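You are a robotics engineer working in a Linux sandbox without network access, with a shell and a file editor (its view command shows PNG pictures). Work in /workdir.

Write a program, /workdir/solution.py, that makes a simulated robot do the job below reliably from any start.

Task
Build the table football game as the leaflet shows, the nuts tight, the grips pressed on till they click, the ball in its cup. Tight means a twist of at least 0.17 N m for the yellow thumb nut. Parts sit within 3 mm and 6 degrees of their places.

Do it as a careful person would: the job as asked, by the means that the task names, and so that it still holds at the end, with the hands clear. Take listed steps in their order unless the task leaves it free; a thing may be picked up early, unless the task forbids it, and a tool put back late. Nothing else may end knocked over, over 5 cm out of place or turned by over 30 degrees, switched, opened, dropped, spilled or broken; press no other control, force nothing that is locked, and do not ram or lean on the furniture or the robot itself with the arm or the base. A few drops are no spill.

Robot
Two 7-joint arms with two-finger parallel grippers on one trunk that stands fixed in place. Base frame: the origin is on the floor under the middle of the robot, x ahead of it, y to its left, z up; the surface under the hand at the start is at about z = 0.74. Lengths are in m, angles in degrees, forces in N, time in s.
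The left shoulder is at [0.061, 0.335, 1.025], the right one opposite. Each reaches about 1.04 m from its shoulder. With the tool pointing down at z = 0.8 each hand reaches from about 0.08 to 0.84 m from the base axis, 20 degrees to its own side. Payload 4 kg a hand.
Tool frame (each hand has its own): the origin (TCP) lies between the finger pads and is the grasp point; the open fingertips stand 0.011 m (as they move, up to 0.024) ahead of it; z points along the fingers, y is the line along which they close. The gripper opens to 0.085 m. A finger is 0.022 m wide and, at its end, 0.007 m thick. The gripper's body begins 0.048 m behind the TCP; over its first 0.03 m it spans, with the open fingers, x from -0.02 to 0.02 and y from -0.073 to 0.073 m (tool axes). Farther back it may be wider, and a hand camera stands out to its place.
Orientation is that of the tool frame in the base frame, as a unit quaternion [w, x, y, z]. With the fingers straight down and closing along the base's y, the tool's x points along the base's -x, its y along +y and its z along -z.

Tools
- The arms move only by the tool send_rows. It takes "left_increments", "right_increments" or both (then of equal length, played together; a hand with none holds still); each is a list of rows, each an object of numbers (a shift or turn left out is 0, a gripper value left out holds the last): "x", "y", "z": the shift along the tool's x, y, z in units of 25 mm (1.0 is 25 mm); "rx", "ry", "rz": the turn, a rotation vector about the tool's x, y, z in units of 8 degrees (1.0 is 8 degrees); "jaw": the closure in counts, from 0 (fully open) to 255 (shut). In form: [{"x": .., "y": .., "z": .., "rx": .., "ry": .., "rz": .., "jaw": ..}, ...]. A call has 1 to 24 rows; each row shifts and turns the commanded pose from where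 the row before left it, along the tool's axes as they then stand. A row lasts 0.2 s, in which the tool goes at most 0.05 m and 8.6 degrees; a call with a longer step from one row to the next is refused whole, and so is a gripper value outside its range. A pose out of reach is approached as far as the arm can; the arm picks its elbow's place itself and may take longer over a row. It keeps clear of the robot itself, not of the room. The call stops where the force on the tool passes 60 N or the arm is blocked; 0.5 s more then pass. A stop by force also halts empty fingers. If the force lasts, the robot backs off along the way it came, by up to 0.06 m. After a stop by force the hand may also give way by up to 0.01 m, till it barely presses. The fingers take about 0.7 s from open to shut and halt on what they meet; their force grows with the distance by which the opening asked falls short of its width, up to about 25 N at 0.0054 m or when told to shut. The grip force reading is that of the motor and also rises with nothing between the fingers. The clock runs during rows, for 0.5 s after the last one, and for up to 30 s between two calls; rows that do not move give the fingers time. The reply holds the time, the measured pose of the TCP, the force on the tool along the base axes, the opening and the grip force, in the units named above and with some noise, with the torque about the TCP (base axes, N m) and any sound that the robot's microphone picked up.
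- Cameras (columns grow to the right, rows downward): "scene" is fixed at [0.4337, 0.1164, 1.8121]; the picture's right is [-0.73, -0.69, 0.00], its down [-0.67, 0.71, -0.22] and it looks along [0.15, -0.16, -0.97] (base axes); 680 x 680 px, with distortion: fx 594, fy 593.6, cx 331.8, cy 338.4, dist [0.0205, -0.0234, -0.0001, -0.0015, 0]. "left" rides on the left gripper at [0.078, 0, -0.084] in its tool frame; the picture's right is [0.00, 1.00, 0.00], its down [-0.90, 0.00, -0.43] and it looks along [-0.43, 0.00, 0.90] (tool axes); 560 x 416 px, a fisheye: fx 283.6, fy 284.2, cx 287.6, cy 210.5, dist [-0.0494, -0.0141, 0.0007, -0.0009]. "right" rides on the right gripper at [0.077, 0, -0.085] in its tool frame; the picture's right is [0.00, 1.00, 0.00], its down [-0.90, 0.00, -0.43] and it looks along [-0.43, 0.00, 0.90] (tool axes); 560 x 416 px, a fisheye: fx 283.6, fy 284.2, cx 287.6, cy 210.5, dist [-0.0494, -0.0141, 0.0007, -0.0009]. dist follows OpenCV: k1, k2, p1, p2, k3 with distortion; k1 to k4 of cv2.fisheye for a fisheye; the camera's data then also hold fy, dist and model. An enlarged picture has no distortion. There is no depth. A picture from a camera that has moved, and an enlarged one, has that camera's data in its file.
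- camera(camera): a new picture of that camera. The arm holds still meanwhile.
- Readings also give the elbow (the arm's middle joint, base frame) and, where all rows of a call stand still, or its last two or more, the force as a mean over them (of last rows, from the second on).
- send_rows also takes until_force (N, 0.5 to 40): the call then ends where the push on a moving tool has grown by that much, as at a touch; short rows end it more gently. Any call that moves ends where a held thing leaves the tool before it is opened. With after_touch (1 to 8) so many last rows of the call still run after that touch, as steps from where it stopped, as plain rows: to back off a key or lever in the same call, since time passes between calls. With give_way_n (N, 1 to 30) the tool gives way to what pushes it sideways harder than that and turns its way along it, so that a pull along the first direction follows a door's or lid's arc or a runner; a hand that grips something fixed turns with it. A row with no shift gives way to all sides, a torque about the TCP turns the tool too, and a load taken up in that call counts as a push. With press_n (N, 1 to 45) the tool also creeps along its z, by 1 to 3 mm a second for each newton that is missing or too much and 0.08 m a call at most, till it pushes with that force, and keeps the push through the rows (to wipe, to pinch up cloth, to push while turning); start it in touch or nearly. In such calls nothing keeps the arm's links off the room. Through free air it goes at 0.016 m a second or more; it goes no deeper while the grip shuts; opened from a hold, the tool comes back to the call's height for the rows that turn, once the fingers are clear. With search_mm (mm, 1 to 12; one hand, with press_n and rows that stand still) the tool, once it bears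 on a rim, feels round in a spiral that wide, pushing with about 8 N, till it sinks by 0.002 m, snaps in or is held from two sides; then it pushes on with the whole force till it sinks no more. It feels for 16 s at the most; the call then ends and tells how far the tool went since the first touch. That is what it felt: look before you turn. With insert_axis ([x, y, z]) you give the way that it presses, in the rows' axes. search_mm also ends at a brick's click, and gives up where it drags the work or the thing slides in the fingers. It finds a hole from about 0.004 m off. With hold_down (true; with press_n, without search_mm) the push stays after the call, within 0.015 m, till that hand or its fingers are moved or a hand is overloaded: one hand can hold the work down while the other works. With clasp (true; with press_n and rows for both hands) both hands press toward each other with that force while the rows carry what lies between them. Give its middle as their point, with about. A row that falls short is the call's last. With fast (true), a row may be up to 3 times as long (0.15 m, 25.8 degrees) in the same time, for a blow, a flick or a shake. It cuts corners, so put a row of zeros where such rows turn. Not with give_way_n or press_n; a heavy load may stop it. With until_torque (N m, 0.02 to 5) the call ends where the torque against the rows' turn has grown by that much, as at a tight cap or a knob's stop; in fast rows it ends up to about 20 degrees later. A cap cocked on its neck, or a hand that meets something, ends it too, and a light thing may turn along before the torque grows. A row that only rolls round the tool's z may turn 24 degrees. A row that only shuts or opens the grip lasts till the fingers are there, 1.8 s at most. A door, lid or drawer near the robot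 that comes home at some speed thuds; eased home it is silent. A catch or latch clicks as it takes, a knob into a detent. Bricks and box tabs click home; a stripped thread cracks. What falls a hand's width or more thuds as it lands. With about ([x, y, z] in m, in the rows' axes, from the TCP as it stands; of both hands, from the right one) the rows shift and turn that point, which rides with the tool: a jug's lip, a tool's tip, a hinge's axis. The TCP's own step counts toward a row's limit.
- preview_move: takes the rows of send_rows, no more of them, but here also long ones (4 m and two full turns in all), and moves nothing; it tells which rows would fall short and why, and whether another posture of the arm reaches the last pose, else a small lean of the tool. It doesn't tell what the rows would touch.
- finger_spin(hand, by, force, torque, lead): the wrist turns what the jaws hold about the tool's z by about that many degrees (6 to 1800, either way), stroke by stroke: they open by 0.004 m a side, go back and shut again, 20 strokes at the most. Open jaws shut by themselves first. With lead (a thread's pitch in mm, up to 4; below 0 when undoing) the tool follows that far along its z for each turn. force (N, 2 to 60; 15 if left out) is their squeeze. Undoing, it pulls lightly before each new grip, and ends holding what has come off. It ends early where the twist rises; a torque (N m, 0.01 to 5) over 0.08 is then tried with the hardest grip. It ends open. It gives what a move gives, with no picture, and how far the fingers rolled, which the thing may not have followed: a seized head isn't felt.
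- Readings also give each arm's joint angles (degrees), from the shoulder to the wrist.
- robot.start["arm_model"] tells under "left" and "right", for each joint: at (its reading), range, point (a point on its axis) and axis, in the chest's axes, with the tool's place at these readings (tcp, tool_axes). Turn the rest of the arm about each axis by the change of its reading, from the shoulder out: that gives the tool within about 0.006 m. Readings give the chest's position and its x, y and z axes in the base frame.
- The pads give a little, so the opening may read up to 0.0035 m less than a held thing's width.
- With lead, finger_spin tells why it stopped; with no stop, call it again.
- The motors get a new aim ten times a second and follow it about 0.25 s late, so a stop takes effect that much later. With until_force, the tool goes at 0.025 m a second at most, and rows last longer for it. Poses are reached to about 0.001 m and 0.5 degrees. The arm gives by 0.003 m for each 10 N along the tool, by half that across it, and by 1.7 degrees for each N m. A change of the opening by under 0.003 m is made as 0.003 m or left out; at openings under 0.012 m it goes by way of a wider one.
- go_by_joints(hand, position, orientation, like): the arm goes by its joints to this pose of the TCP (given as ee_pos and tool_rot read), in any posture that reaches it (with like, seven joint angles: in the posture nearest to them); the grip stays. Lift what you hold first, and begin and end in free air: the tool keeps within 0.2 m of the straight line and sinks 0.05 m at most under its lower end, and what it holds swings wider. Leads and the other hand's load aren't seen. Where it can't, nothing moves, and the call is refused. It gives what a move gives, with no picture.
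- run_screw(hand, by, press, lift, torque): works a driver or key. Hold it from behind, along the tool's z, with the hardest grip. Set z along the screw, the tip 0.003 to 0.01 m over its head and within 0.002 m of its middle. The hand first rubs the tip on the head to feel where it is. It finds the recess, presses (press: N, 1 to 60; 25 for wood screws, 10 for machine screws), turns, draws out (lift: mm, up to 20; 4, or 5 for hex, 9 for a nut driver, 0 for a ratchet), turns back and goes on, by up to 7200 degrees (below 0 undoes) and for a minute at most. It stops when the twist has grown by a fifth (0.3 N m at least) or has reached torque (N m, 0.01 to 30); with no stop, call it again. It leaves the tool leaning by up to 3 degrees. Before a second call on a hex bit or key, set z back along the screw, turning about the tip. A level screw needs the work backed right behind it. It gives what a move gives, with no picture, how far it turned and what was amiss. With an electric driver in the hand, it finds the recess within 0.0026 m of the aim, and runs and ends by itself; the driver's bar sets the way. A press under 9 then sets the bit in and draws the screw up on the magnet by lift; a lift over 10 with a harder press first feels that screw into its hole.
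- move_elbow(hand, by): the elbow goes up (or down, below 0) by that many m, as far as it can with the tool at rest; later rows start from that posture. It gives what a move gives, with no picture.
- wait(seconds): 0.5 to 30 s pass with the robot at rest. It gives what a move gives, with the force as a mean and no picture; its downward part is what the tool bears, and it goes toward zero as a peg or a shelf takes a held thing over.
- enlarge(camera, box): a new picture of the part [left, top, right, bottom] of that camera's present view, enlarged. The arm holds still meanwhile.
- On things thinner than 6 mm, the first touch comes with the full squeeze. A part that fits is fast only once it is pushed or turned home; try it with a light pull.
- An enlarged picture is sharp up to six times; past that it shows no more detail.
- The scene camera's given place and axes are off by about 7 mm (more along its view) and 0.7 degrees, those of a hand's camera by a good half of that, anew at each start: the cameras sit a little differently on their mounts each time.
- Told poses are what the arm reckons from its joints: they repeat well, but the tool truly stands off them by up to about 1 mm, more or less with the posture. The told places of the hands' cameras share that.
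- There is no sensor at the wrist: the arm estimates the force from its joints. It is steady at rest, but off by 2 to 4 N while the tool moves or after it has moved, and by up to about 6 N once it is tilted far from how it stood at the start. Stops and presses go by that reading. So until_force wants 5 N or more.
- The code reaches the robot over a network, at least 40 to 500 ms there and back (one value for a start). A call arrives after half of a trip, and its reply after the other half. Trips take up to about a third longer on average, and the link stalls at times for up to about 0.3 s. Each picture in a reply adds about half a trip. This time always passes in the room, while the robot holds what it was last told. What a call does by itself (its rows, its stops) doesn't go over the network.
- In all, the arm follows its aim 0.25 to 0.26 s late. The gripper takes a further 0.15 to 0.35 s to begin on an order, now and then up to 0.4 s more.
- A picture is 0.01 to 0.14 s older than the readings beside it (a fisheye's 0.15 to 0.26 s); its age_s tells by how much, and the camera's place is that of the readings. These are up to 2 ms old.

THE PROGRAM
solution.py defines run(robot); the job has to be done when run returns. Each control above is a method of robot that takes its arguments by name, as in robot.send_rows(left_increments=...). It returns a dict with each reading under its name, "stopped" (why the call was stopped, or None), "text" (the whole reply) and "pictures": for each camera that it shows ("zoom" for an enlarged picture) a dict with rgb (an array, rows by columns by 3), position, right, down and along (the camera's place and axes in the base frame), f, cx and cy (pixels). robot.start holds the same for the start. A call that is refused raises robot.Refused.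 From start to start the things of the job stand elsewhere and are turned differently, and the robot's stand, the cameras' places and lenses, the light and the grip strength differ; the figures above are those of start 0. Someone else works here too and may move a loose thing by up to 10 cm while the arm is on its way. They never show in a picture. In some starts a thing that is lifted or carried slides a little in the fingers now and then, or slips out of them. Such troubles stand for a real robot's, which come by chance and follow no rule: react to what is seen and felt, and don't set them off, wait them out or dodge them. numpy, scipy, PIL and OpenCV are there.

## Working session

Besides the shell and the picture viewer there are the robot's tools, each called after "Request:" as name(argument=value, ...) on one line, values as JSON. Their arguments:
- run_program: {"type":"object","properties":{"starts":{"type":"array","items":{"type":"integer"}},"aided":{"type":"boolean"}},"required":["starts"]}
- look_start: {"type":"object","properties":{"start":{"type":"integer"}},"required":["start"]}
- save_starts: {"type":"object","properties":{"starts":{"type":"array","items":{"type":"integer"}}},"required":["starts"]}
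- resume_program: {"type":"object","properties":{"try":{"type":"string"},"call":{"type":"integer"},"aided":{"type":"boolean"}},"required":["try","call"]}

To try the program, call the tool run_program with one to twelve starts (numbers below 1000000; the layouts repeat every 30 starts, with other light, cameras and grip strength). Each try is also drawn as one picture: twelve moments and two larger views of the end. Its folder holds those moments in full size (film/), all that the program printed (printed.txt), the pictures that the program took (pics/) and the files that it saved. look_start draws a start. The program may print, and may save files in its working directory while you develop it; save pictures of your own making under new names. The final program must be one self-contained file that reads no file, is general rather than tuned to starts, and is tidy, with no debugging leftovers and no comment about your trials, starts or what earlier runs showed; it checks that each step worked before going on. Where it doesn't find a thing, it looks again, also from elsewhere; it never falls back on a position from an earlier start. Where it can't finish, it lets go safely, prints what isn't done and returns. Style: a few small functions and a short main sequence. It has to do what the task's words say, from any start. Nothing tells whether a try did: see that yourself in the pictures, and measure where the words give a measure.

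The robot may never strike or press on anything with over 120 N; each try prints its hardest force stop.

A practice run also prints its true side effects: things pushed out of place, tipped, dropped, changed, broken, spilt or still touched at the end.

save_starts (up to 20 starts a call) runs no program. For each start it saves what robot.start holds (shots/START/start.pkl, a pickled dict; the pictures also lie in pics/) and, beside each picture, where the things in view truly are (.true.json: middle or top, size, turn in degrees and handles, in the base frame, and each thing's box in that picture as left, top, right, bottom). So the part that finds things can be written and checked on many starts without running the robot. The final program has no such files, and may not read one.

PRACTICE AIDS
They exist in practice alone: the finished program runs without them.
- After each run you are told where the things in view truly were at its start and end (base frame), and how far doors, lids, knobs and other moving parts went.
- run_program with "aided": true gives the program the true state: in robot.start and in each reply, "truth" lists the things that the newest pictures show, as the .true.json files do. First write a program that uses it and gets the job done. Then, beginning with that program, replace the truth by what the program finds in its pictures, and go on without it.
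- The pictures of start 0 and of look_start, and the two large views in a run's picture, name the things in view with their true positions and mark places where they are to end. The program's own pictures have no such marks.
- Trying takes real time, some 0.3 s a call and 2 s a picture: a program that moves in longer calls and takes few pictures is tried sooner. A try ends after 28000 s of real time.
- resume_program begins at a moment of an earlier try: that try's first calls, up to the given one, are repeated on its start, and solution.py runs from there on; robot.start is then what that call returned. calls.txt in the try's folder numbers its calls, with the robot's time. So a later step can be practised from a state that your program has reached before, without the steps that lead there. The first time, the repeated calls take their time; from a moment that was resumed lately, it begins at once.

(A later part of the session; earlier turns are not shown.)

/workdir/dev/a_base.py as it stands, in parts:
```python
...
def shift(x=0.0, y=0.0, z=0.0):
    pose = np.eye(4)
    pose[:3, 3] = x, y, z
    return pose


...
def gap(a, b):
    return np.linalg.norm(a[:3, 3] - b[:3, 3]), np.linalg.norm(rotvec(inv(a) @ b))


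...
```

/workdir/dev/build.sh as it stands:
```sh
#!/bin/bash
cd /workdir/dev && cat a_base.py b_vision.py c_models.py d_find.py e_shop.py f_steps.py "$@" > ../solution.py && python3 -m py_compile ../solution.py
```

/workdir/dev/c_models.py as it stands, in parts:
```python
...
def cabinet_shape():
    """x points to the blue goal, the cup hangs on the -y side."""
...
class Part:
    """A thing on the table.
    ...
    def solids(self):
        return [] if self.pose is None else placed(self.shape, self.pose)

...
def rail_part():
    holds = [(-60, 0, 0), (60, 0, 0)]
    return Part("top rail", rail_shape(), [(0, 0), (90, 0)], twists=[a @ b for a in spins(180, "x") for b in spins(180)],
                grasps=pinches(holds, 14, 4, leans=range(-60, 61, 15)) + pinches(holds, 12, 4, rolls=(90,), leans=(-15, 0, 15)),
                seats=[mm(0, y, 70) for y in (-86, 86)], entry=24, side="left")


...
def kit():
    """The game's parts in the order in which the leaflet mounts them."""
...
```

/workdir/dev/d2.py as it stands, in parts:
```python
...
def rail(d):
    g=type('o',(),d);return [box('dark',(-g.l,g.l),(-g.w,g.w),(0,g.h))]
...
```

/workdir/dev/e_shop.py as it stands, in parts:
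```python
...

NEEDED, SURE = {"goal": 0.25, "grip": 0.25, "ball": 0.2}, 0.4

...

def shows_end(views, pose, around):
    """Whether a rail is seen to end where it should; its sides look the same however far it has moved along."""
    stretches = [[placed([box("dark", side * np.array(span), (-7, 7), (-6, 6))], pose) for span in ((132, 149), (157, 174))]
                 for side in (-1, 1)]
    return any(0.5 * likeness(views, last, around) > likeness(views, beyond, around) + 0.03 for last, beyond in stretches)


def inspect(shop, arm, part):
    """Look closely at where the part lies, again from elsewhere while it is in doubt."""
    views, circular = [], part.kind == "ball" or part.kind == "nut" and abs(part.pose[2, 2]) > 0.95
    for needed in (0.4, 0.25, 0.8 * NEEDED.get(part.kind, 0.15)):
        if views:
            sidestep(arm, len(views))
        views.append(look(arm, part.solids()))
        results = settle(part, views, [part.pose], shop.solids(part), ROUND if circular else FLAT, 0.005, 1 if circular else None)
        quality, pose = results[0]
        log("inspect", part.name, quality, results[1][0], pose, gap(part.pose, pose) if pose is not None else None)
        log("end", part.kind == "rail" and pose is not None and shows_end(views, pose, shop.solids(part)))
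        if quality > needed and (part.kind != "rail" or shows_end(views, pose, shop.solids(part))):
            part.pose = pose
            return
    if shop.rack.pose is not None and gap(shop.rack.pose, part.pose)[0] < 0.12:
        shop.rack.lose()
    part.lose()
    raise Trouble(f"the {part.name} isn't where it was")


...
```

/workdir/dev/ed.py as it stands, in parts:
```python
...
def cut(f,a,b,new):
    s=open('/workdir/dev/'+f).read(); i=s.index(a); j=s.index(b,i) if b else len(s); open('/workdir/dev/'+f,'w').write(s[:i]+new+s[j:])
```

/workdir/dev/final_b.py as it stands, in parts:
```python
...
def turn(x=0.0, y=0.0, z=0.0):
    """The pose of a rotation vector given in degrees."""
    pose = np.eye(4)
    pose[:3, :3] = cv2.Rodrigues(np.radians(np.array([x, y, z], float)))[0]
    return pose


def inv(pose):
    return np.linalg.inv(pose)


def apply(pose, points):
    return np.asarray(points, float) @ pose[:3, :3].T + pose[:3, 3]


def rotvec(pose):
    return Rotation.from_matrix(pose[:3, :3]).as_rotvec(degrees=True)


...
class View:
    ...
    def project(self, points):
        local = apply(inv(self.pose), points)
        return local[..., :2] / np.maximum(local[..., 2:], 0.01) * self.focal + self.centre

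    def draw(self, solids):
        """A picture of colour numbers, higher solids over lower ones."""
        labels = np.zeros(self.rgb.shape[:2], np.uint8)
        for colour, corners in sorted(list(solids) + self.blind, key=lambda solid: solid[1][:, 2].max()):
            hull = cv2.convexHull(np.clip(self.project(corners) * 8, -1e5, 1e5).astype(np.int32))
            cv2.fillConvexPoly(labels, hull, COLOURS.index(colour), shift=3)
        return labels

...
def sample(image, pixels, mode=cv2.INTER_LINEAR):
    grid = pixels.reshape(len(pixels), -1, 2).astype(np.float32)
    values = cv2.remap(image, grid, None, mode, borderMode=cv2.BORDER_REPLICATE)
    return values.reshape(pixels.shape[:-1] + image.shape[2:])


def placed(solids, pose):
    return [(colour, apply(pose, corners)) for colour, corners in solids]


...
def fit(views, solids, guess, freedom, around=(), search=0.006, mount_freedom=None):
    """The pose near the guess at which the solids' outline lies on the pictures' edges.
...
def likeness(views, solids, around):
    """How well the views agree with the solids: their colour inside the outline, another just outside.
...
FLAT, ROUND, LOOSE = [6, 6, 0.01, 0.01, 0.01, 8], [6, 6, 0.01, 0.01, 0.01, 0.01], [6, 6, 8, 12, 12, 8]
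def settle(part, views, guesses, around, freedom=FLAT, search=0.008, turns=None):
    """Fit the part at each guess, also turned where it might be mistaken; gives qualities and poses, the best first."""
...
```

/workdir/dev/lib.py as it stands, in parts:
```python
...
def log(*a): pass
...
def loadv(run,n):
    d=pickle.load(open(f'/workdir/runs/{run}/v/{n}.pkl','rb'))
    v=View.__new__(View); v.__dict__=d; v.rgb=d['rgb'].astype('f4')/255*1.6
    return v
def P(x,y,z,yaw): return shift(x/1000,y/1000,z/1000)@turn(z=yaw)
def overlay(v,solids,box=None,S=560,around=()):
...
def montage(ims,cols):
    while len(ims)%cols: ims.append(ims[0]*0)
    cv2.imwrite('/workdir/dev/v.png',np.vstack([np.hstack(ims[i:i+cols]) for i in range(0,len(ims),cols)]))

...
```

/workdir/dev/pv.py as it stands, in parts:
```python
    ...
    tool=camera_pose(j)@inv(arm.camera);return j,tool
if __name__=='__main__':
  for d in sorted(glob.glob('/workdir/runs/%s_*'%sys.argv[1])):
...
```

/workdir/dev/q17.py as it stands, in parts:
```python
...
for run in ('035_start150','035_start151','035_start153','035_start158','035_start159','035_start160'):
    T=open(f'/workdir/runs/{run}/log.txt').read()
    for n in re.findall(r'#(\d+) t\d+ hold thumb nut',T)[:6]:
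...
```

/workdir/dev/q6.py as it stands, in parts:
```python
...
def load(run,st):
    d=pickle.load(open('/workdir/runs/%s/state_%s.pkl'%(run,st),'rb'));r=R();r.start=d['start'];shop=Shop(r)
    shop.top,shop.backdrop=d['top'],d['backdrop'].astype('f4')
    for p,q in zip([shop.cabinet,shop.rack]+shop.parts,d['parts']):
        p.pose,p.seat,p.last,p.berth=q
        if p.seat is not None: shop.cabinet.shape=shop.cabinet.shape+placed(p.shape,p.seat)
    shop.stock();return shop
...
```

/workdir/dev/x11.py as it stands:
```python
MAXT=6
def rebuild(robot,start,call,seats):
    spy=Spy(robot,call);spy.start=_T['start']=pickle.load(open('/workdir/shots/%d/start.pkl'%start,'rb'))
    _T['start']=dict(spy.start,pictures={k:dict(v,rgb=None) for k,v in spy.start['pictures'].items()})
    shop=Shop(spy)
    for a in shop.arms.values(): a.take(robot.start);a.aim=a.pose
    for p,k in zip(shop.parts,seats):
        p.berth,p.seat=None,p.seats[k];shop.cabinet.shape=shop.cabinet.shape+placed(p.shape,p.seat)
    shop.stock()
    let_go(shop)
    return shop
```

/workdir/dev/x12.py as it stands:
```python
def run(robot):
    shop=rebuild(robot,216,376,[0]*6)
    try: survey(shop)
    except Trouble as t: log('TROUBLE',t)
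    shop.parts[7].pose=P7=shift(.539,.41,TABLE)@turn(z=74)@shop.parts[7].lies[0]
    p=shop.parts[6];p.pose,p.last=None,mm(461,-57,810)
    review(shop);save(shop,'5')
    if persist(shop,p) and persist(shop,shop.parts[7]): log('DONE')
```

```bash
cd /workdir/dev; sed -n 150,220p c_models.py; cat > q23.py <<'E'
exec(open('/workdir/dev/lib.py').read())
run='046_start216'
d=pickle.load(open(f'/workdir/runs/{run}/state_5.pkl','rb'))
parts=kit();cab=Part('cabinet',cabinet_shape());cab.pose=d['parts'][0][0]
for p in parts[:6]: cab.shape=cab.shape+placed(p.shape,p.seats[0])
around=cab.solids();rail=parts[6]
for ns in ((459,461,463),(471,473,475),(518,520,522),(565,567,569)):
    vs=[loadv(run,n) for n in ns]
    for g in (P(452,-55,809,86)@turn(x=90),P(452,-55,810,86)):
        out=[]
        for sub in (vs[:1],vs[:2],vs,vs[1:2],vs[2:],vs[1:]):
            q,pose=settle(rail,sub,[g],around,FLAT,0.005)[0]
            sh=fit(sub,rail.shape,pose,FLAT,around,0.005)[1] if pose is not None else 0
            out.append('%.2f(%.2f,%d)'%(q,sh,pose is not None and shows_end(sub,pose,around)))
        print(ns,*out,pose[:3,3]*1000)
E
python3 q23.py
```

```text
            for lie in self.lies:
                grasp.spare(lie)
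        self.pose, self.last, self.seat, self.berth, self.tried = None, None, None, None, []

    def resting(self, rotation):
        """The pose in which the part stands on the origin, turned so."""
        corners = apply(rotation, corners_of(self.shape))
        return shift(*-(corners.min(0) + corners.max(0))[:2] / 2, -corners[:, 2].min()) @ rotation

    def solids(self):
        return [] if self.pose is None else placed(self.shape, self.pose)

    def lose(self):
        if self.pose is not None:
            self.last, self.pose = self.pose, None


ROD, STEEPEST = 58.5, 62
ENDS = {"red": -1, "blue": 1}
RODS = [("red", "defence", -98.1, -26), ("blue", "attack", -32.6, -66), ("red", "attack", 32.6, 66), ("blue", "defence", 98.1, 26)]


def spins(step, axis="z"):
    return [turn(**{axis: angle}) for angle in range(0, 360, step)]


def goal_part(colour):
    grasps = pinches([(12, 0, 42)], 61, 12, leans=(0,)) + pinches([(-11.5, 0, 42), (-11.5, 0, 26)], 74, 12)
    grasps += pinches([(14, 0, 43)], 61, 8, leans=range(15, 91, 15)) + pinches([(14, 0, 9)], 61, 8, leans=range(90, 181, 15))
    grasps += pinches([(0, -24, 42), (0, 24, 42)], 42, 12, 90)
    return Part(f"{colour} goal", goal_shape(colour), [(0, 0), (0, 90), (0, -90), (90, 0), (-90, 0), (180, 0)],
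                grasps=grasps, seats=[mm(157.5 * ENDS[colour], 0, 12, 90 - 90 * ENDS[colour])], entry=52)


def rod_part(colour, role, x, y):
    men, holds = ((-48, 0, 48), (24, -24, 80, -80)) if role == "attack" else ((-30, 30), (0, 80, -80))
    part = Part(f"{colour} {role} rod", rod_shape(colour, men), [(87, 0), (-87, 0)], [(roll, 0) for roll in (0, -30, 30, -60, 60)],
                grasps=pinches([(hold, 0, 0) for hold in holds], 6, 7, rolls=range(-90, 91, 30), leans=(-15, 0, 15)),
                seats=[mm(x, 0, ROD, 90 * ENDS[colour])], entry=11, side="left")
    part.berth = mm(0, y, 55.5, 90 - 90 * ENDS[colour])
    return part


def rail_part():
    holds = [(-60, 0, 0), (60, 0, 0)]
    return Part("top rail", rail_shape(), [(0, 0), (90, 0)], twists=[a @ b for a in spins(180, "x") for b in spins(180)],
                grasps=pinches(holds, 14, 4, leans=range(-60, 61, 15)) + pinches(holds, 12, 4, rolls=(90,), leans=(-15, 0, 15)),
                seats=[mm(0, y, 70) for y in (-86, 86)], entry=24, side="left")


def nut_part():
    grasps = pinches([(0, 0, 10)], 24, 5.5) + pinches([(0, 0, 8)], 16, 3, rolls=(90,), leans=(0, 15))
    return Part("thumb nut", nut_shape(), [(0, 0), (0, 90), (180, 0)], twists=spins(30), grasps=grasps,
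                seats=[mm(x, y, 76) for x in (-130, 130) for y in (-86, 86)], entry=12)


def grip_part(colour):
    return Part(f"{colour} grip", grip_shape(colour), [(0, 0), (0, 90), (0, -90)], twists=spins(45, "x"),
                grasps=pinches([(4, 0, 0)], 18.5, 6),
                seats=[mm(x, 138 * ENDS[colour], ROD, 90 * ENDS[colour]) for team, _, x, _ in RODS if team == colour])


def score_bar_part(colour):
    grasps = pinches([(0, 0, 27)], 14, 7, rolls=(0, -15, 15, -30, 30, -45, 45, -90, 90, 180), leans=range(-45, 46, 15))
    grasps += pinches([(-22, 0, 27), (22, 0, 27)], 14, 5, rolls=(-45, 45, -90, 90, -135, 135, 180), leans=(-25, 0, 25))
    grasps += pinches([(-52, 0, 17.5), (52, 0, 17.5)], 35, 2, rolls=(-90, 90), leans=(-30, 0, 30))
    grasps += pinches([(-52, 0, 4), (52, 0, 4)], 14, 1.7, 90, leans=(-60, 60))
    grasps += pinches([(-52, 0, 7), (52, 0, 7)], 14, 1.7, 90, leans=(-135, -120, 120, 135, 180))
    return Part(f"{colour} score bar", bar_shape(colour), [(0, 0), (90, 0), (180, 0)], twists=spins(180), grasps=grasps,
                seats=[mm(146 * ENDS[colour], 0, 64, 90)], entry=12)

(459, 461, 463) 0.03(0.38,1) 0.15(0.60,1) 0.23(0.73,1) 0.40(0.90,1) 0.31(0.82,1) 0.35(0.88,1) [455.02 -57.03 809.  ]
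(459, 461, 463) 0.04(0.58,1) 0.19(0.72,1) 0.25(0.78,1) 0.38(0.93,1) 0.36(0.87,1) 0.37(0.90,1) [454.99 -57.06 810.  ]
(471, 473, 475) 0.02(0.37,1) 0.04(0.50,1) 0.08(0.60,1) 0.10(0.71,1) 0.15(0.75,1) 0.13(0.73,1) [451.74 -56.08 809.  ]
(471, 473, 475) 0.01(0.56,1) 0.05(0.58,1) 0.07(0.55,1) 0.08(0.57,1) 0.09(0.48,1) 0.08(0.49,1) [452.08 -56.24 810.  ]
(518, 520, 522) 0.03(0.45,1) 0.05(0.51,1) 0.10(0.60,1) 0.12(0.73,1) 0.17(0.74,1) 0.15(0.75,1) [451.78 -56.05 809.  ]
(518, 520, 522) 0.02(0.52,1) 0.06(0.58,1) 0.08(0.55,1) 0.08(0.53,1) 0.10(0.49,1) 0.09(0.52,1) [452.07 -56.16 810.  ]
(565, 567, 569) 0.03(0.46,1) 0.05(0.51,1) 0.10(0.62,1) 0.13(0.72,1) 0.17(0.74,1) 0.15(0.74,1) [451.98 -56.14 809.  ]
(565, 567, 569) 0.02(0.58,1) 0.06(0.63,1) 0.08(0.54,1) 0.08(0.52,1) 0.11(0.51,1) 0.10(0.55,1) [452.25 -56.27 810.  ]
```

```bash
cd /workdir/dev; cat > q24.py <<'E'
exec(open('/workdir/dev/q23.py').read().split('for ns in')[0])
ims=[]
for ns in ((461,463),(520,522)):
    vs=[loadv(run,n) for n in ns]
    for g in (P(452,-55,810,86),):
        for fr in (FLAT,LOOSE):
            q,pose=settle(rail,vs,[g],around,fr,0.005)[0]
            print(q,pose[:3,3]*1000,rotvec(inv(g)@pose),likeness(vs,placed(rail.shape,pose),around))
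        ims+=[overlay(v,placed(rail.shape,pose),(0,0,560,560),700) for v in vs]
montage(ims,2)
E
python3 q24.py
```

```text
0.3716132030634725 [454.99 -57.06 810.  ] [-0.    0.    1.25] 0.4134010331268349
0.3764387890050326 [454.64 -57.28 810.7 ] [-3.84  0.04  1.21] 0.4207699038778807
0.0933679113838762 [452.07 -56.16 810.  ] [-0.    0.   -0.12] 0.1826615866346378
0.1470476246109683 [451.63 -56.04 809.16] [-10.22  -0.17  -0.12] 0.2060982455177351
```

View /workdir/dev/v.png

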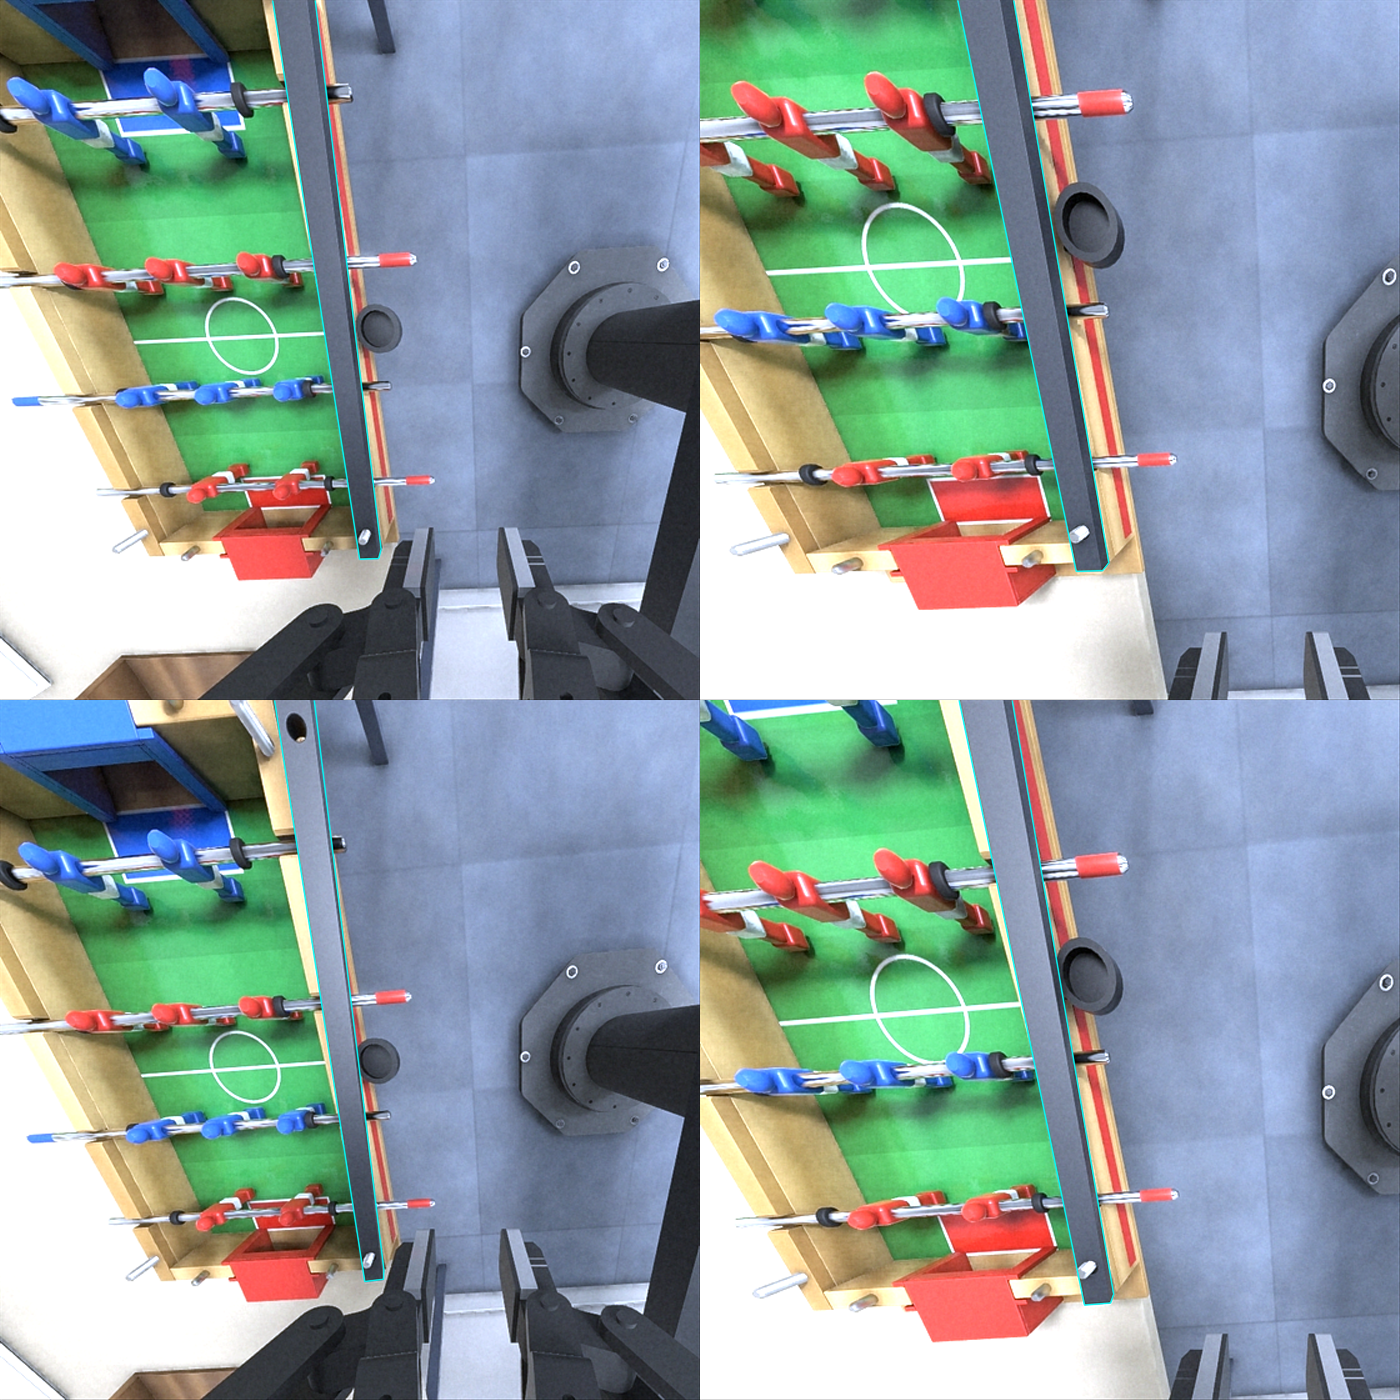

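```bash
cd /workdir/runs; grep -B3 "TROUBLE the top rail isn't where" 0[23]*/log.txt 04[0-5]*/log.txt | grep inspect | cut -c1-150 | tail -50
```

```text
(no output)
```

```bash
cd /workdir/runs; grep -l "rail isn't where" */printed.txt | tr '\n' ' '; echo; grep -h "inspect top rail" 0[234]*/log.txt | grep -v 046 | awk '{print $6}' | sort -g | head -70 | tr '\n' ' '; echo; for f in $(grep -l "rail isn't where" */log.txt | grep -v 046); do echo $f; grep -B4 "rail isn't where" $f | cut -c1-170; done | head -80
```

```text
046_start216/printed.txt 
0.00801 0.01157 0.02659 0.02997 0.03006 0.03013 0.03049 0.04363 0.05302 0.05303 0.05355 0.05355 0.05973 0.09068 0.09261 0.09362 0.1357 0.1374 0.1718 0.1719 0.1755 0.1916 0.1927 0.1976 0.1989 0.1989 0.2083 0.2113 0.2116 0.2143 0.2157 0.2223 0.2239 0.2246 0.2301 0.2338 0.2347 0.2353 0.2356 0.2369 0.2431 0.2439 0.2487 0.2502 0.2535 0.2538 0.2543 0.2556 0.2557 0.2564 0.2579 0.2602 0.2608 0.2634 0.2653 0.2661 0.2667 0.2668 0.2683 0.2685 0.269 0.2696 0.2699 0.2701 0.2719 0.2724 0.2728 0.273 0.2731 0.2737 
```

```bash
cd /workdir/dev; cat ed.py; python3 - <<'E'
exec(open('ed.py').read())
sub('e_shop.py','''for needed in (0.4, 0.25, 0.8 * NEEDED.get(part.kind, 0.15)):''','''for needed in (0.4, 0.25, 0.05 if part.kind == "rail" else 0.8 * NEEDED.get(part.kind, 0.15)):''')
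sub('e_shop.py','''{"goal": 0.25, "grip": 0.25, "ball": 0.2}''','''{"goal": 0.25, "grip": 0.25, "ball": 0.2, "rail": 0.12}''')
E
./build.sh dbg.py x11.py x12.py; grep -n "NEEDED" ../solution.py
```

```text
def sub(f,a,b,n=1):
    s=open('/workdir/dev/'+f).read(); assert s.count(a)>=1,(f,a); open('/workdir/dev/'+f,'w').write(s.replace(a,b) if n==0 else s.replace(a,b,n))
def cut(f,a,b,new):
    s=open('/workdir/dev/'+f).read(); i=s.index(a); j=s.index(b,i) if b else len(s); open('/workdir/dev/'+f,'w').write(s[:i]+new+s[j:])
901:NEEDED, SURE = {"goal": 0.25, "grip": 0.25, "ball": 0.2, "rail": 0.12}, 0.4
921:    return quality, pose if quality > NEEDED.get(part.kind, 0.15) else None
1143:    for needed in (0.4, 0.25, 0.05 if part.kind == "rail" else 0.8 * NEEDED.get(part.kind, 0.15)):
```

Request:
resume_program(try="043_start216", call=376)

```text
start 216: the program ran to its end; ended at 1333 s after 180 calls; force stops 0; side effects: none; picture: runs/047_start216/film.png
truly, at the start (base frame, m): football cabinet middle [0.741, 0.033, 0.784], turned -94.0 degrees; red defence rod middle [0.713, 0.334, 0.783], turned -90.0 degrees; blue attack rod middle [0.736, 0.294, 0.783], turned 90.0 degrees; red attack rod middle [0.713, 0.426, 0.783], turned -90.0 degrees; blue defence rod middle [0.736, 0.386, 0.783], turned 90.0 degrees; red goal middle [0.651, -0.214, 0.766], turned 101.0 degrees; red score bar middle [0.567, -0.205, 0.757], turned -4.0 degrees; top rail middle [0.503, 0.027, 0.746], turned -92.0 degrees; blue goal middle [0.669, -0.463, 0.766], turned -161.0 degrees; blue score bar middle [0.544, -0.442, 0.757], turned 52.0 degrees; top rail middle [0.595, 0.107, 0.746], turned -88.0 degrees; small ball middle [0.623, 0.36, 0.795],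 turned -90.0 degrees; red rod grip middle [0.764, -0.314, 0.749], turned -89.0 degrees; blue rod grip middle [0.76, -0.237, 0.749], turned 57.0 degrees; red rod grip middle [0.688, -0.295, 0.749], turned -77.0 degrees; blue rod grip middle [0.588, -0.322, 0.749], turned 109.0 degrees
truly, at the end (base frame, m): football cabinet middle [0.532, -0.057, 0.784], turned -90.0 degrees; red defence rod middle [0.535, 0.042, 0.786], turned -90.0 degrees; blue attack rod middle [0.557, -0.025, 0.786], turned 90.0 degrees; red attack rod middle [0.534, -0.09, 0.786], turned -90.0 degrees; blue defence rod middle [0.557, -0.156, 0.786], turned 90.0 degrees; red goal middle [0.547, 0.101, 0.778], turned 90.0 degrees; red score bar middle [0.581, -0.533, 0.757], turned -94.0 degrees; top rail middle [0.459, -0.081, 0.824], turned -90.0 degrees; blue goal middle [0.545, -0.214, 0.778], turned -90.0 degrees; blue score bar middle [0.544, -0.442, 0.757], turned 52.0 degrees; top rail middle [0.632, -0.058, 0.81], turned -90.0 degrees; small ball middle [0.623, 0.36, 0.795], turned -90.0 degrees; red rod grip middle [0.764, -0.314, 0.749], turned -89.0 degrees; blue rod grip middle [0.76, -0.237, 0.749], turned 57.0 degrees; red rod grip middle [0.688, -0.295, 0.749], turned -77.0 degrees; blue rod grip middle [0.588, -0.322, 0.749], turned 109.0 degrees
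```

```bash
cd /workdir; sed -n '28,200p' runs/047_start216/log.txt | cut -c1-280
```

```text
#439 t1056 review blue grip 0.8364
#439 t1056 review red score bar 0.509
#439 t1056 review blue score bar 0.5819
#445 t1074 locate top rail (0.1519,[455.7 -37.0 809.0 y87.3 s90.0]) (0.1264,[456.0 -37.3 808.0 y87.1]) (0.05256,[457.4 -35.4 822.0 y87.3]) tilted (0.175,[454.7 -55.9 810.5 y87.2 s90.0]) (0.1735,[454.7 -55.9 810.5 y87.4 s90.0])
#445 t1074 locate top rail (0.1706,[750.9 -653.7 746.0 y0.0]) (0.1627,[710.1 -652.7 747.0 y0.1 s90.0]) (0.1602,[872.9 -652.8 747.0 y-0.1 s90.0]) tilted (0.1732,[749.1 -658.4 738.2 y9.2 s90.0]) (0.1732,[749.1 -658.4 738.2 y9.2 s90.0])
#453 t1128 locate top rail (0,None) tilted (0,None)
#453 t1128 STATE 5
#453 t1128 route top rail left 21.79 12 [458.6 23.0 829.3 y-92.7] [695.7 391.6 816.8 y0.4 s60.0] False
#459 t1148 inspect top rail 0.02512 0 [456.7 -35.8 809.0 y-91.9 s90.0] (0.001553,0.8452)
#459 t1148 end True
#461 t1151 inspect top rail 0.1235 0 [455.9 -35.8 809.0 y-92.4 s90.0] (0.001202,0.3364)
#461 t1151 end True
#463 t1154 inspect top rail 0.1874 0 [455.9 -35.8 809.0 y-92.7 s90.0] (0.001144,0.03221)
#463 t1154 end True
#466 t1164 grasp top rail 0.014 12
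#468 t1167 route top rail left 0.2387 14 [458.7 24.1 828.3 y-92.7] [459.9 2.3 830.3 y-90.4] True
#471 t1171 inspect top rail 0.04301 0 [455.8 -34.0 808.0 y87.6] (0.001877,0.3148)
#471 t1171 end True
#473 t1174 inspect top rail 0.179 0 [456.0 -34.0 808.0 y87.6] (0.001805,0.2515)
#473 t1174 end True
#475 t1177 inspect top rail 0.2221 0 [456.3 -34.1 808.0 y87.4] (0.001793,0.1189)
#475 t1177 end True
#478 t1186 grasp top rail 0.014 14
#480 t1189 hold top rail 0.5201 0.5169 0.5341 [ 0.    0.14 -0.  ] [ 0.    0.15 -0.28] 0.6337  [0. 0. 0.]
#483 t1193 hold top rail 0.6813 0.6806 0.7267 [-0.    0.02 -0.  ] [ 0.    0.   -0.38] 0.6491  [ 0.    0.07 -0.  ]
#485 t1197 cabinet 0.8606 [545.1 -57.5 740.0 y-90.3] [-0.81 -0.46 -0.01] 0.08045
#486 t1197 hold top rail 0.3363 0.3371 0.3634 [ 0.    0.01 -0.  ] [-0.   -0.06 -0.67] 1.082  [ 0.    0.07 -0.  ]
#488 t1200 hold top rail 0.5059 0.5244 0.5316 [-0.   -0.04 -0.  ] [-0.   -0.03 -0.58] 0.9942  [ 0.    0.07 -0.  ]
#491 t1208 feel 0 22.01 [-0.03 -0.22 22.01] [-2.1 -0.4  1.3] 
#493 t1211 feel 1 21.81 [ 0.97 -0.72 21.81] [-2.2 -0.2  1.4] 
#495 t1215 feel 2 22.11 [-0.83  0.08 22.11] [-2.4 -0.7  0.6] 
#497 t1219 feel 3 22.21 [ 0.77  0.38 22.21] [-2.9  0.   1.4] 
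#499 t1223 feel 4 22.01 [-0.93 -1.32 22.01] [-2.1 -1.1  1.9] 
#501 t1227 feel 5 21.91 [-0.63  1.48 21.91] [-2.7 -0.9  0.4] 
#503 t1231 feel 6 22.01 [ 1.97 -0.62 22.01] [-1.5 -0.8  1.5] 
#505 t1235 feel 7 22.11 [-1.73  0.08 22.11] [-2.1 -0.3  1.3] 
#507 t1239 feel 8 22.01 [ 0.47  0.98 22.01] [-2.1 -0.9  1.8] 
#509 t1243 feel 9 22.21 [ 0.87 -1.62 22.21] [-3.  -0.8  1. ] 
#511 t1247 feel 10 22.01 [-2.43  1.08 22.01] [-2.8 -0.5  1.5] 
#513 t1251 feel 11 22.11 [ 2.27  0.88 22.11] [-2.8  0.5  3.2] 
#515 t1256 feel 12 4.205 [-1.33 -3.02  4.21] [-1.3 -2.1  2.6] 
#521 t1263 cabinet 0.8422 [545.1 -57.7 740.0 y-90.3] [ 0.25  0.01 -0.  ] 0.00514
#521 t1263 seated top rail 0.3416 [0.   1.62 0.01] [-0.   -0.04 -0.39]
#521 t1263 route top rail left 0.4491 14 [522.5 352.3 766.3 y74.0] [631.4 1.8 830.3 y-90.3] True
#525 t1273 inspect top rail 0.37 0 [539.0 409.6 746.0 y-105.8] (0.0003982,0.2351)
#525 t1273 end True
#529 t1280 inspect top rail 0.4386 0 [538.4 407.9 746.0 y-105.7] (0.002213,0.2947)
#529 t1280 end True
#532 t1289 grasp top rail 0.014 14
#534 t1292 hold top rail 0.9665 0.9861 0.9962 [0.   0.08 0.  ] [0.   0.15 1.8 ] -0.3628  [ 0.    0.07 -0.  ]
#538 t1300 hold top rail 0.6793 0.6785 0.673 [-0.    0.01  0.  ] [-0.    0.03  1.38] 0.2913  [0.   0.14 0.  ]
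#540 t1304 cabinet 0.7897 [545.0 -58.0 740.0 y-90.4] [ 0.27 -0.02 -0.01] -0.07197
#541 t1304 hold top rail 0.6627 0.6788 0.6931 [-0.    0.09  0.  ] [-0.    0.09  2.01] -0.1635  [0.   0.14 0.  ]
#544 t1311 feel 0 24.12 [ 0.05 -0.33 24.12] [-2.4 -1.4  1.7] 
#546 t1315 feel 1 23.92 [ 0.95 -1.23 23.92] [-2.5 -0.4  1.1] 
#548 t1321 feel 2 -0.07847 [-0.25  1.37 -0.08] [ 0.1 -1.4  5.3] 
#556 t1332 cabinet 0.7856 [545.5 -58.0 740.0 y-90.4] [-0.01  0.41 -0.  ] -0.01785
#556 t1332 seated top rail 0.7115 [-1.29  1.   -0.04] [-0.01  0.18 -0.05]
#556 t1332 DONE
```

```bash
cd /workdir/dev; grep -h "seated top rail" ../runs/0[34]*/log.txt | awk '{print $6}' | sort -g | head -30 | tr '\n' ' '; grep -h "seated top rail" ../runs/0[34]*/log.txt | wc -l; cat > r1.py <<'E'
exec(open('/workdir/dev/lib.py').read())
import glob,re
def cases():
    out=[]
    for f in sorted(glob.glob('/workdir/runs/0[34]*/log.txt')):
        run=f.split('/')[3]
        if not os.path.isdir(f'/workdir/runs/{run}/v'): continue
        for l in open(f):
            m=re.match(r'#(\d+) t\d+ inspect top rail (\S+) \S+ \[(\S+) (\S+) (\S+) y([-\d.]+)( s[\d.]+)?\]',l)
            if m and os.path.exists(f'/workdir/runs/{run}/v/{m[1]}.pkl'):
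                p=P(*map(float,m.groups()[2:6]))
                out.append((run,int(m[1]),float(m[2]),p))
    return out
def strip(v,pose,half=240):
    pts=np.mgrid[-half:half+1:1,-12:13:1,0:1].transpose(2,1,3,0)[:,:,0]/1000
    px=v.project(apply(pose,pts))
    im=sample(v.rgb,px)
    hid=(sample(v.draw([]),px,cv2.INTER_NEAREST)>0)|~((px>0)&(px<559)).all(-1)
    im[hid]=(1,0,1)
    return np.clip(im*190,0,255).astype('u1')[:,:,::-1]
if __name__=='__main__':
    cs=cases();print(len(cs))
    sel=sorted(cs,key=lambda c:c[2])[:84]
    ims=[]
    for run,n,q,p in sel:
        im=np.hstack([np.zeros((25,110,3),'u1'),strip(loadv(run,n),p)]);cv2.putText(im,f'{run[:3]}/{run[9:]} {n}',(0,16),0,0.42,(255,255,255),1)
        for s in(-152,152): im[:4,110+240+s]=(0,255,255)
        ims.append(np.vstack([im,np.zeros((3,im.shape[1],3),'u1')]))
    montage(ims,2)
E
python3 r1.py
```

```text
0.3416 0.4057 0.4265 0.4268 0.4399 0.4555 0.4571 0.4585 0.4613 0.4694 0.4697 0.4732 0.4765 0.4798 0.4866 0.4872 0.4899 0.4913 0.5 0.51 0.5133 0.5258 0.5265 0.5282 0.5329 0.5383 0.5428 0.5437 0.5438 0.547 106
424
```

View /workdir/dev/v.png

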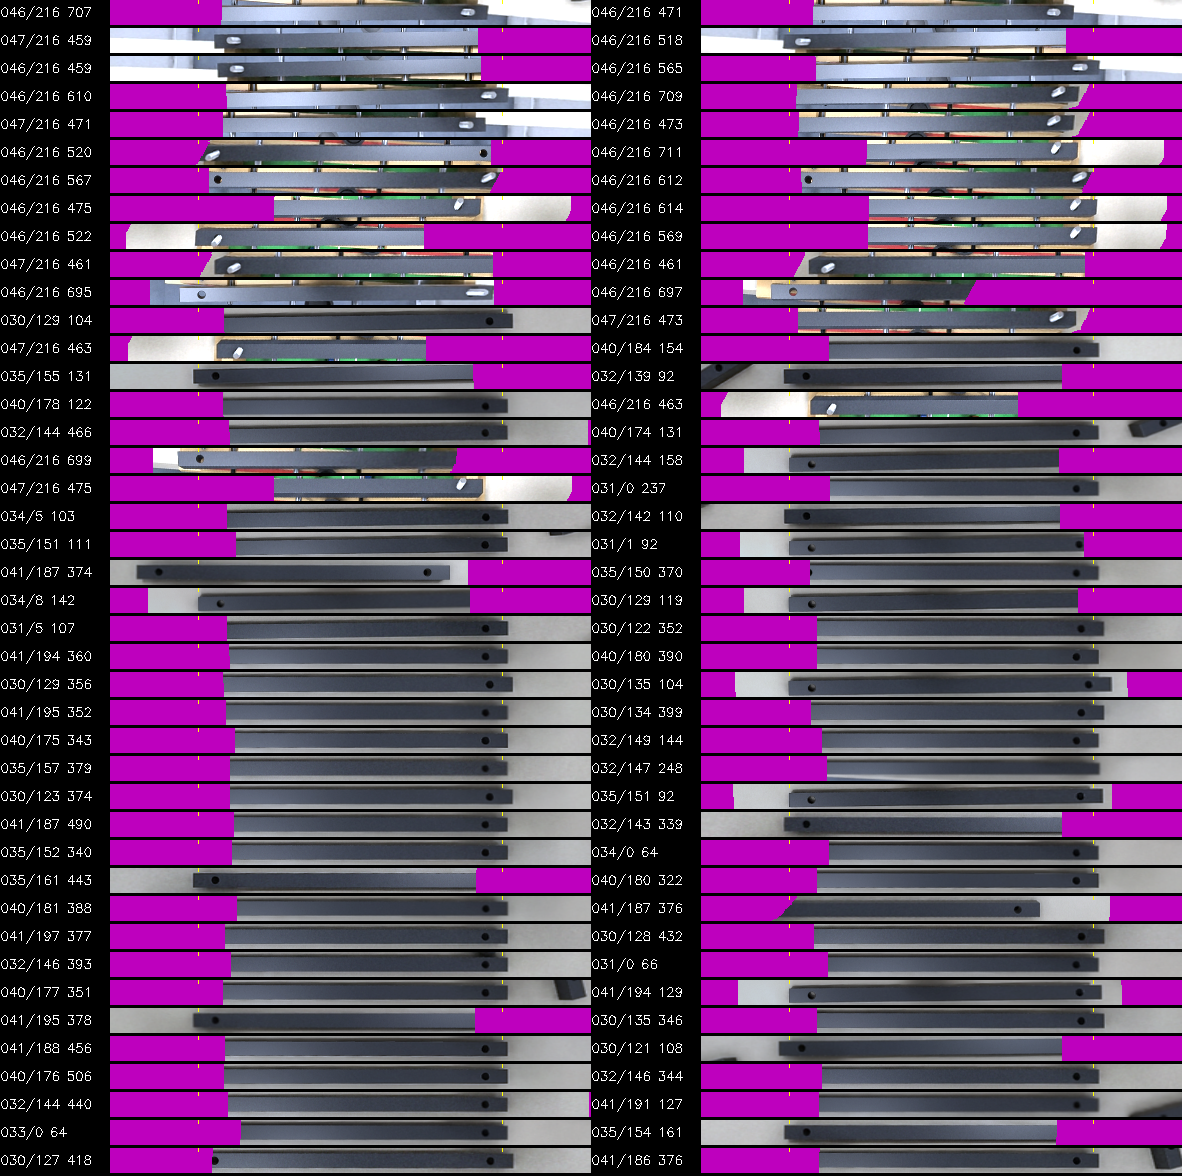

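```bash
cd /workdir/dev; head -20 a_base.py; cat > r2.py <<'E'
exec(open('/workdir/dev/r1.py').read().split("if __name__")[0])
from scipy.ndimage import median_filter
def ends_seen(views, pose):
    stations, misses = np.mgrid[76:236, -5:6, 0:1].reshape(3, 160, 11).T / 1000, []
    for view, side in product(views, (-1, 1)):
        pixels = view.project(apply(pose, side * stations))
        seen = sample(np.float32(view.draw([]) == 0), pixels).min(0) * ((pixels > 0) & (pixels < len(view.rgb) - 1)).all((0, 2)) > 0
        shade = median_filter(np.percentile(sample(view.rgb, pixels).max(-1), 25, axis=0), 19)
        steps = np.flatnonzero((shade[4:] > 1.3 * shade[:-4] + 0.04) & np.logical_and.accumulate(seen)[4:])
        if len(steps):
            slope = apply(inv(pose), view.pose[:3, 3]) - side * stations[5, steps[0]]
            misses.append(side * (stations[5, steps[0] + 4, 0] - 0.152 - 0.006 * abs(slope[0]) / np.hypot(*slope[1:])))
    return misses
if __name__=='__main__':
    cs=cases();allm=[];none=0
    for run,n,q,p in cs:
        m=np.array(ends_seen([loadv(run,n)],p))*1000
        if not len(m): none+=1;print('none',run,n,q)
        elif abs(m).max()>4: print(run,n,q,m)
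        else: allm+=list(m)
    print(len(cs),none,np.percentile(np.abs(allm),[50,90,99]))
E
python3 r2.py
```

```text
"""Builds the table football game: goals, rods, rails, thumb nuts, grips, score bars, ball.

Every part is found by fitting its shape to pictures from the hands' cameras. The cabinet is first
pulled to where both hands reach it. Each step is checked by sight, touch or sound; after a mishap
the hands let go, the table is looked over and the step is begun again. Lengths are in m, unless
mm are named, and angles in degrees.
"""
from functools import lru_cache
from itertools import product

import cv2
import numpy as np
from scipy.spatial.transform import Rotation

TABLE, SIDEWAYS = 0.74, 0.69
UP = np.array([0.0, 0.0, 1.0])


class Trouble(Exception):
    """A step has not worked."""
030_start120 79 0.3757 [5.9]
030_start120 319 0.5229 [5.88]
030_start120 346 0.344 [5.93]
030_start120 348 0.4753 [-3.27  4.37]
030_start121 94 0.4117 [-1.55  9.  ]
030_start121 108 0.2977 [-5.77]
030_start121 110 0.4553 [4.02]
030_start121 396 0.3783 [6.64]
030_start121 400 0.4397 [4.3]
030_start121 425 0.5245 [-5.75]
030_start122 110 0.375 [-0.68 10.  ]
030_start122 126 0.4148 [-1.6   9.95]
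030_start122 352 0.2535 [5.76]
030_start122 356 0.4274 [-4.1   3.32]
030_start122 380 0.3592 [-8.95  4.54]
030_start122 384 0.4367 [4.69]
030_start123 374 0.2701 [5.93]
030_start123 402 0.4115 [5.93]
030_start125 128 0.469 [5.74]
030_start125 143 0.3258 [5.74]
030_start125 145 0.464 [-4.08]
030_start125 428 0.5197 [5.75]
030_start125 452 0.3834 [5.82]
030_start125 456 0.4423 [-4.08]
030_start127 136 0.524 [-0.91  9.93]
030_start127 152 0.4702 [-0.92  9.92]
030_start127 418 0.3082 [5.66]
030_start127 445 0.3518 [-5.76]
030_start127 447 0.4936 [-4.18  3.33]
030_start128 175 0.4644 [-0.71  9.77]
030_start128 190 0.3888 [-0.7   9.83]
030_start128 432 0.2887 [5.64]
030_start128 436 0.4482 [-4.12  4.28]
030_start128 460 0.3834 [5.8]
030_start128 464 0.4567 [-4.08  4.29]
030_start129 104 0.1719 [5.91]
030_start129 356 0.2557 [5.9]
030_start129 381 0.3575 [5.9]
030_start131 116 0.3906 [-8.91  1.55]
030_start131 132 0.3198 [5.73]
030_start131 134 0.4361 [-4.02]
none 030_start131 411 0.3971
030_start131 413 0.4279 [4.98]
030_start131 440 0.384 [5.95]
030_start131 444 0.4534 [-4.    4.41]
030_start132 134 0.4715 [-5.64]
030_start132 149 0.3481 [-1.49  8.11]
030_start132 383 0.3753 [-6.56]
030_start132 387 0.4525 [-4.31]
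030_start132 414 0.3786 [-6.59]
030_start132 418 0.4507 [-4.25]
030_start134 118 0.4901 [-5.68]
030_start134 131 0.4275 [-0.74  8.67]
030_start134 399 0.2668 [5.72]
030_start134 425 0.3121 [-5.69]
030_start134 427 0.4511 [-3.33  4.12]
030_start135 104 0.2579 [-1.59  8.95]
030_start135 118 0.4858 [-5.72]
030_start135 346 0.2946 [5.66]
030_start135 350 0.4682 [-4.06  3.3 ]
030_start135 372 0.5196 [5.71]
none 031_start1 315 0.3418
none 031_start1 317 0.4324
032_start144 144 0.4674 [-4.91  0.27]
032_start146 422 0.3107 [-4.68]
none 035_start151 370 0.442
none 035_start154 425 0.4137
040_start174 117 0.4766 [-4.96 -0.27]
none 040_start178 383 0.4639
041_start187 374 0.2369 [-55.09 -73.  ]
041_start187 376 0.2848 [-54.8]
046_start216 459 0.02997 [23.43]
046_start216 461 0.1357 [23.06]
046_start216 463 0.1989 [22.16]
046_start216 471 0.01157 [-23.43]
046_start216 473 0.04363 [-23.08]
046_start216 475 0.05973 [-23.15]
046_start216 518 0.02659 [-7.67]
none 046_start216 520 0.05302
046_start216 565 0.03006 [7.68]
none 046_start216 567 0.05355
046_start216 610 0.03013 [7.68]
none 046_start216 612 0.05355
046_start216 695 0.1374 [-16.27]
046_start216 697 0.1718 [-19.11]
046_start216 699 0.2143 [-18.44]
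046_start216 707 0.00801 [-18.6]
046_start216 709 0.03049 [-19.19]
046_start216 711 0.05303 [-17.27]
047_start216 459 0.02512 [19.54]
047_start216 461 0.1235 [20.09]
047_start216 463 0.1874 [20.17]
047_start216 471 0.04301 [-20.55]
047_start216 473 0.179 [-21.07]
047_start216 475 0.2221 [-21.15]
424 9 [0.64 1.12 3.45]
```

```bash
cd /workdir/dev; python3 - <<'E'
exec(open('ed.py').read())
cut('e_shop.py','def shows_end(','def inspect(','''def overhang(views, pose):
    """How far along itself a rail lies from this pose, by where its ends are seen, or None; its sides can't tell."""
    stations, misses = np.mgrid[76:236, -5:6, 0:1].reshape(3, 160, 11).T / 1000, []
    for view, side in product(views, (-1, 1)):
        pixels = view.project(apply(pose, side * stations))
        seen = (sample(view.draw([]), pixels) == 0).all(0) & ((pixels > 0) & (pixels < len(view.rgb) - 1)).all((0, 2))
        shade = median_filter(np.percentile(sample(view.rgb, pixels).max(-1), 25, axis=0), 19)
        steps = (shade[10:] > 1.3 * shade[6:-4] + 0.04) & np.logical_and.accumulate(seen)[10:]
        if steps.any():
            end = stations[5, steps.argmax() + 10]
            sight = apply(inv(pose), view.pose[:3, 3]) - side * end
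            misses.append(side * (end[0] - 0.152 - 0.006 * abs(sight[0]) / np.hypot(*sight[1:])))
    return np.median(misses) if misses else None


''')
sub('e_shop.py','''        log("end", part.kind == "rail" and pose is not None and shows_end(views, pose, shop.solids(part)))
        if quality > needed and (part.kind != "rail" or shows_end(views, pose, shop.solids(part))):
            part.pose = pose
''','''        along = overhang(views, pose) if part.kind == "rail" and pose is not None else 0
        log("end", along)
        if quality > needed and along is not None:
            part.pose = pose @ shift(x=along if abs(along) > 0.004 else 0)
''')
sub('a_base.py','from scipy.spatial','from scipy.ndimage import median_filter\nfrom scipy.spatial')
E
cat > r3.py <<'E'
exec(open('/workdir/dev/r1.py').read().split("if __name__")[0])
allm=[];none=0
for run,n,q,p in cases():
    if run<'031': continue
    m=overhang([loadv(run,n)],p)
    if m is None: none+=1;print('none',run,n,q)
    elif abs(m)>.004: print(run,n,q,round(m*1000,1))
    else: allm+=[m*1000]
print(len(allm),none,np.percentile(np.abs(allm),[50,90,99]))
allm=[];none=0
for f in sorted(glob.glob('/workdir/runs/0[34]*/log.txt')):
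    run=f.split('/')[3]
    if not os.path.isdir(f'/workdir/runs/{run}/v'): continue
    have=sorted(int(x[:-4]) for x in os.listdir(f'/workdir/runs/{run}/v'))
    for l in open(f):
        m=re.match(r'#(\d+) t\d+ cabinet \S+ \[(\S+) (\S+) (\S+) y([-\d.]+)',l)
        if m: cab=P(*map(float,m.groups()[1:5]))
        m=re.match(r'#(\d+) t\d+ seated top rail (\S+)',l)
        if m and int(m[1]) in have:
            v=loadv(run,have[have.index(int(m[1]))-2])
            seat=min((cab@s for s in rail_part().seats),key=lambda s:gap(s,v.tool)[0])
            o=overhang([v],seat)
            if o is None: none+=1;print('seat none',run,m[1],m[2])
            elif abs(o)>.004: print('seat',run,m[1],m[2],round(o*1000,1))
            else: allm+=[o*1000]
print(len(allm),none,np.percentile(np.abs(allm),[50,90,99]))
E
python3 r3.py
```

```text
none 031_start1 315 0.3418
none 031_start1 317 0.4324
none 032_start146 395 0.4237
032_start146 422 0.3107 -4.6
none 032_start147 678 0.341
none 035_start151 370 0.442
none 035_start154 425 0.4137
none 040_start178 383 0.4639
041_start187 374 0.2369 -54.8
041_start187 376 0.2848 -54.9
none 045_start217 552 0.6952
046_start216 459 0.02997 23.5
046_start216 461 0.1357 23.2
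046_start216 463 0.1989 22.3
046_start216 471 0.01157 -23.5
046_start216 473 0.04363 -23.2
046_start216 475 0.05973 -23.3
046_start216 518 0.02659 -7.6
none 046_start216 520 0.05302
046_start216 565 0.03006 7.6
none 046_start216 567 0.05355
046_start216 610 0.03013 7.6
none 046_start216 612 0.05355
none 046_start216 695 0.1374
046_start216 697 0.1718 -19.0
046_start216 699 0.2143 -18.3
046_start216 707 0.00801 -18.7
046_start216 709 0.03049 -19.3
046_start216 711 0.05303 -17.4
047_start216 459 0.02512 19.7
047_start216 461 0.1235 20.2
047_start216 463 0.1874 20.3
047_start216 471 0.04301 -20.7
047_start216 473 0.179 -21.2
047_start216 475 0.2221 -21.3
310 12 [0.5  0.91 3.18]
seat none 030_start120 368 0.7122
seat none 035_start150 419 0.6916
seat 035_start160 369 0.6597 21.3
seat 035_start160 392 0.6608 20.3
seat none 040_start180 441 0.7195
seat none 041_start190 353 0.7179
seat 047_start216 521 0.3416 25.2
99 4 [0.58 1.39 1.6 ]
```

```bash
cd /workdir/dev; cat > r4.py <<'E'
exec(open('/workdir/dev/r1.py').read().split("if __name__")[0])
ims=[]
for run,call in (('035_start160',369),('035_start160',392),('047_start216',521),('035_start150',419),('040_start180',441)):
    have=sorted(int(x[:-4]) for x in os.listdir(f'/workdir/runs/{run}/v'))
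    for l in open(f'/workdir/runs/{run}/log.txt'):
        m=re.match(r'#%d t\d+ cabinet \S+ \[(\S+) (\S+) (\S+) y([-\d.]+)'%call,l)
        if m: cab=P(*map(float,m.groups()))
    v=loadv(run,have[have.index(call)-2])
    seat=min((cab@s for s in rail_part().seats),key=lambda s:gap(s,v.tool)[0])
    ims.append(cv2.resize(strip(v,seat),None,fx=2.5,fy=4))
montage(ims,1)
E
python3 r4.py
```

```text
(no output)
```

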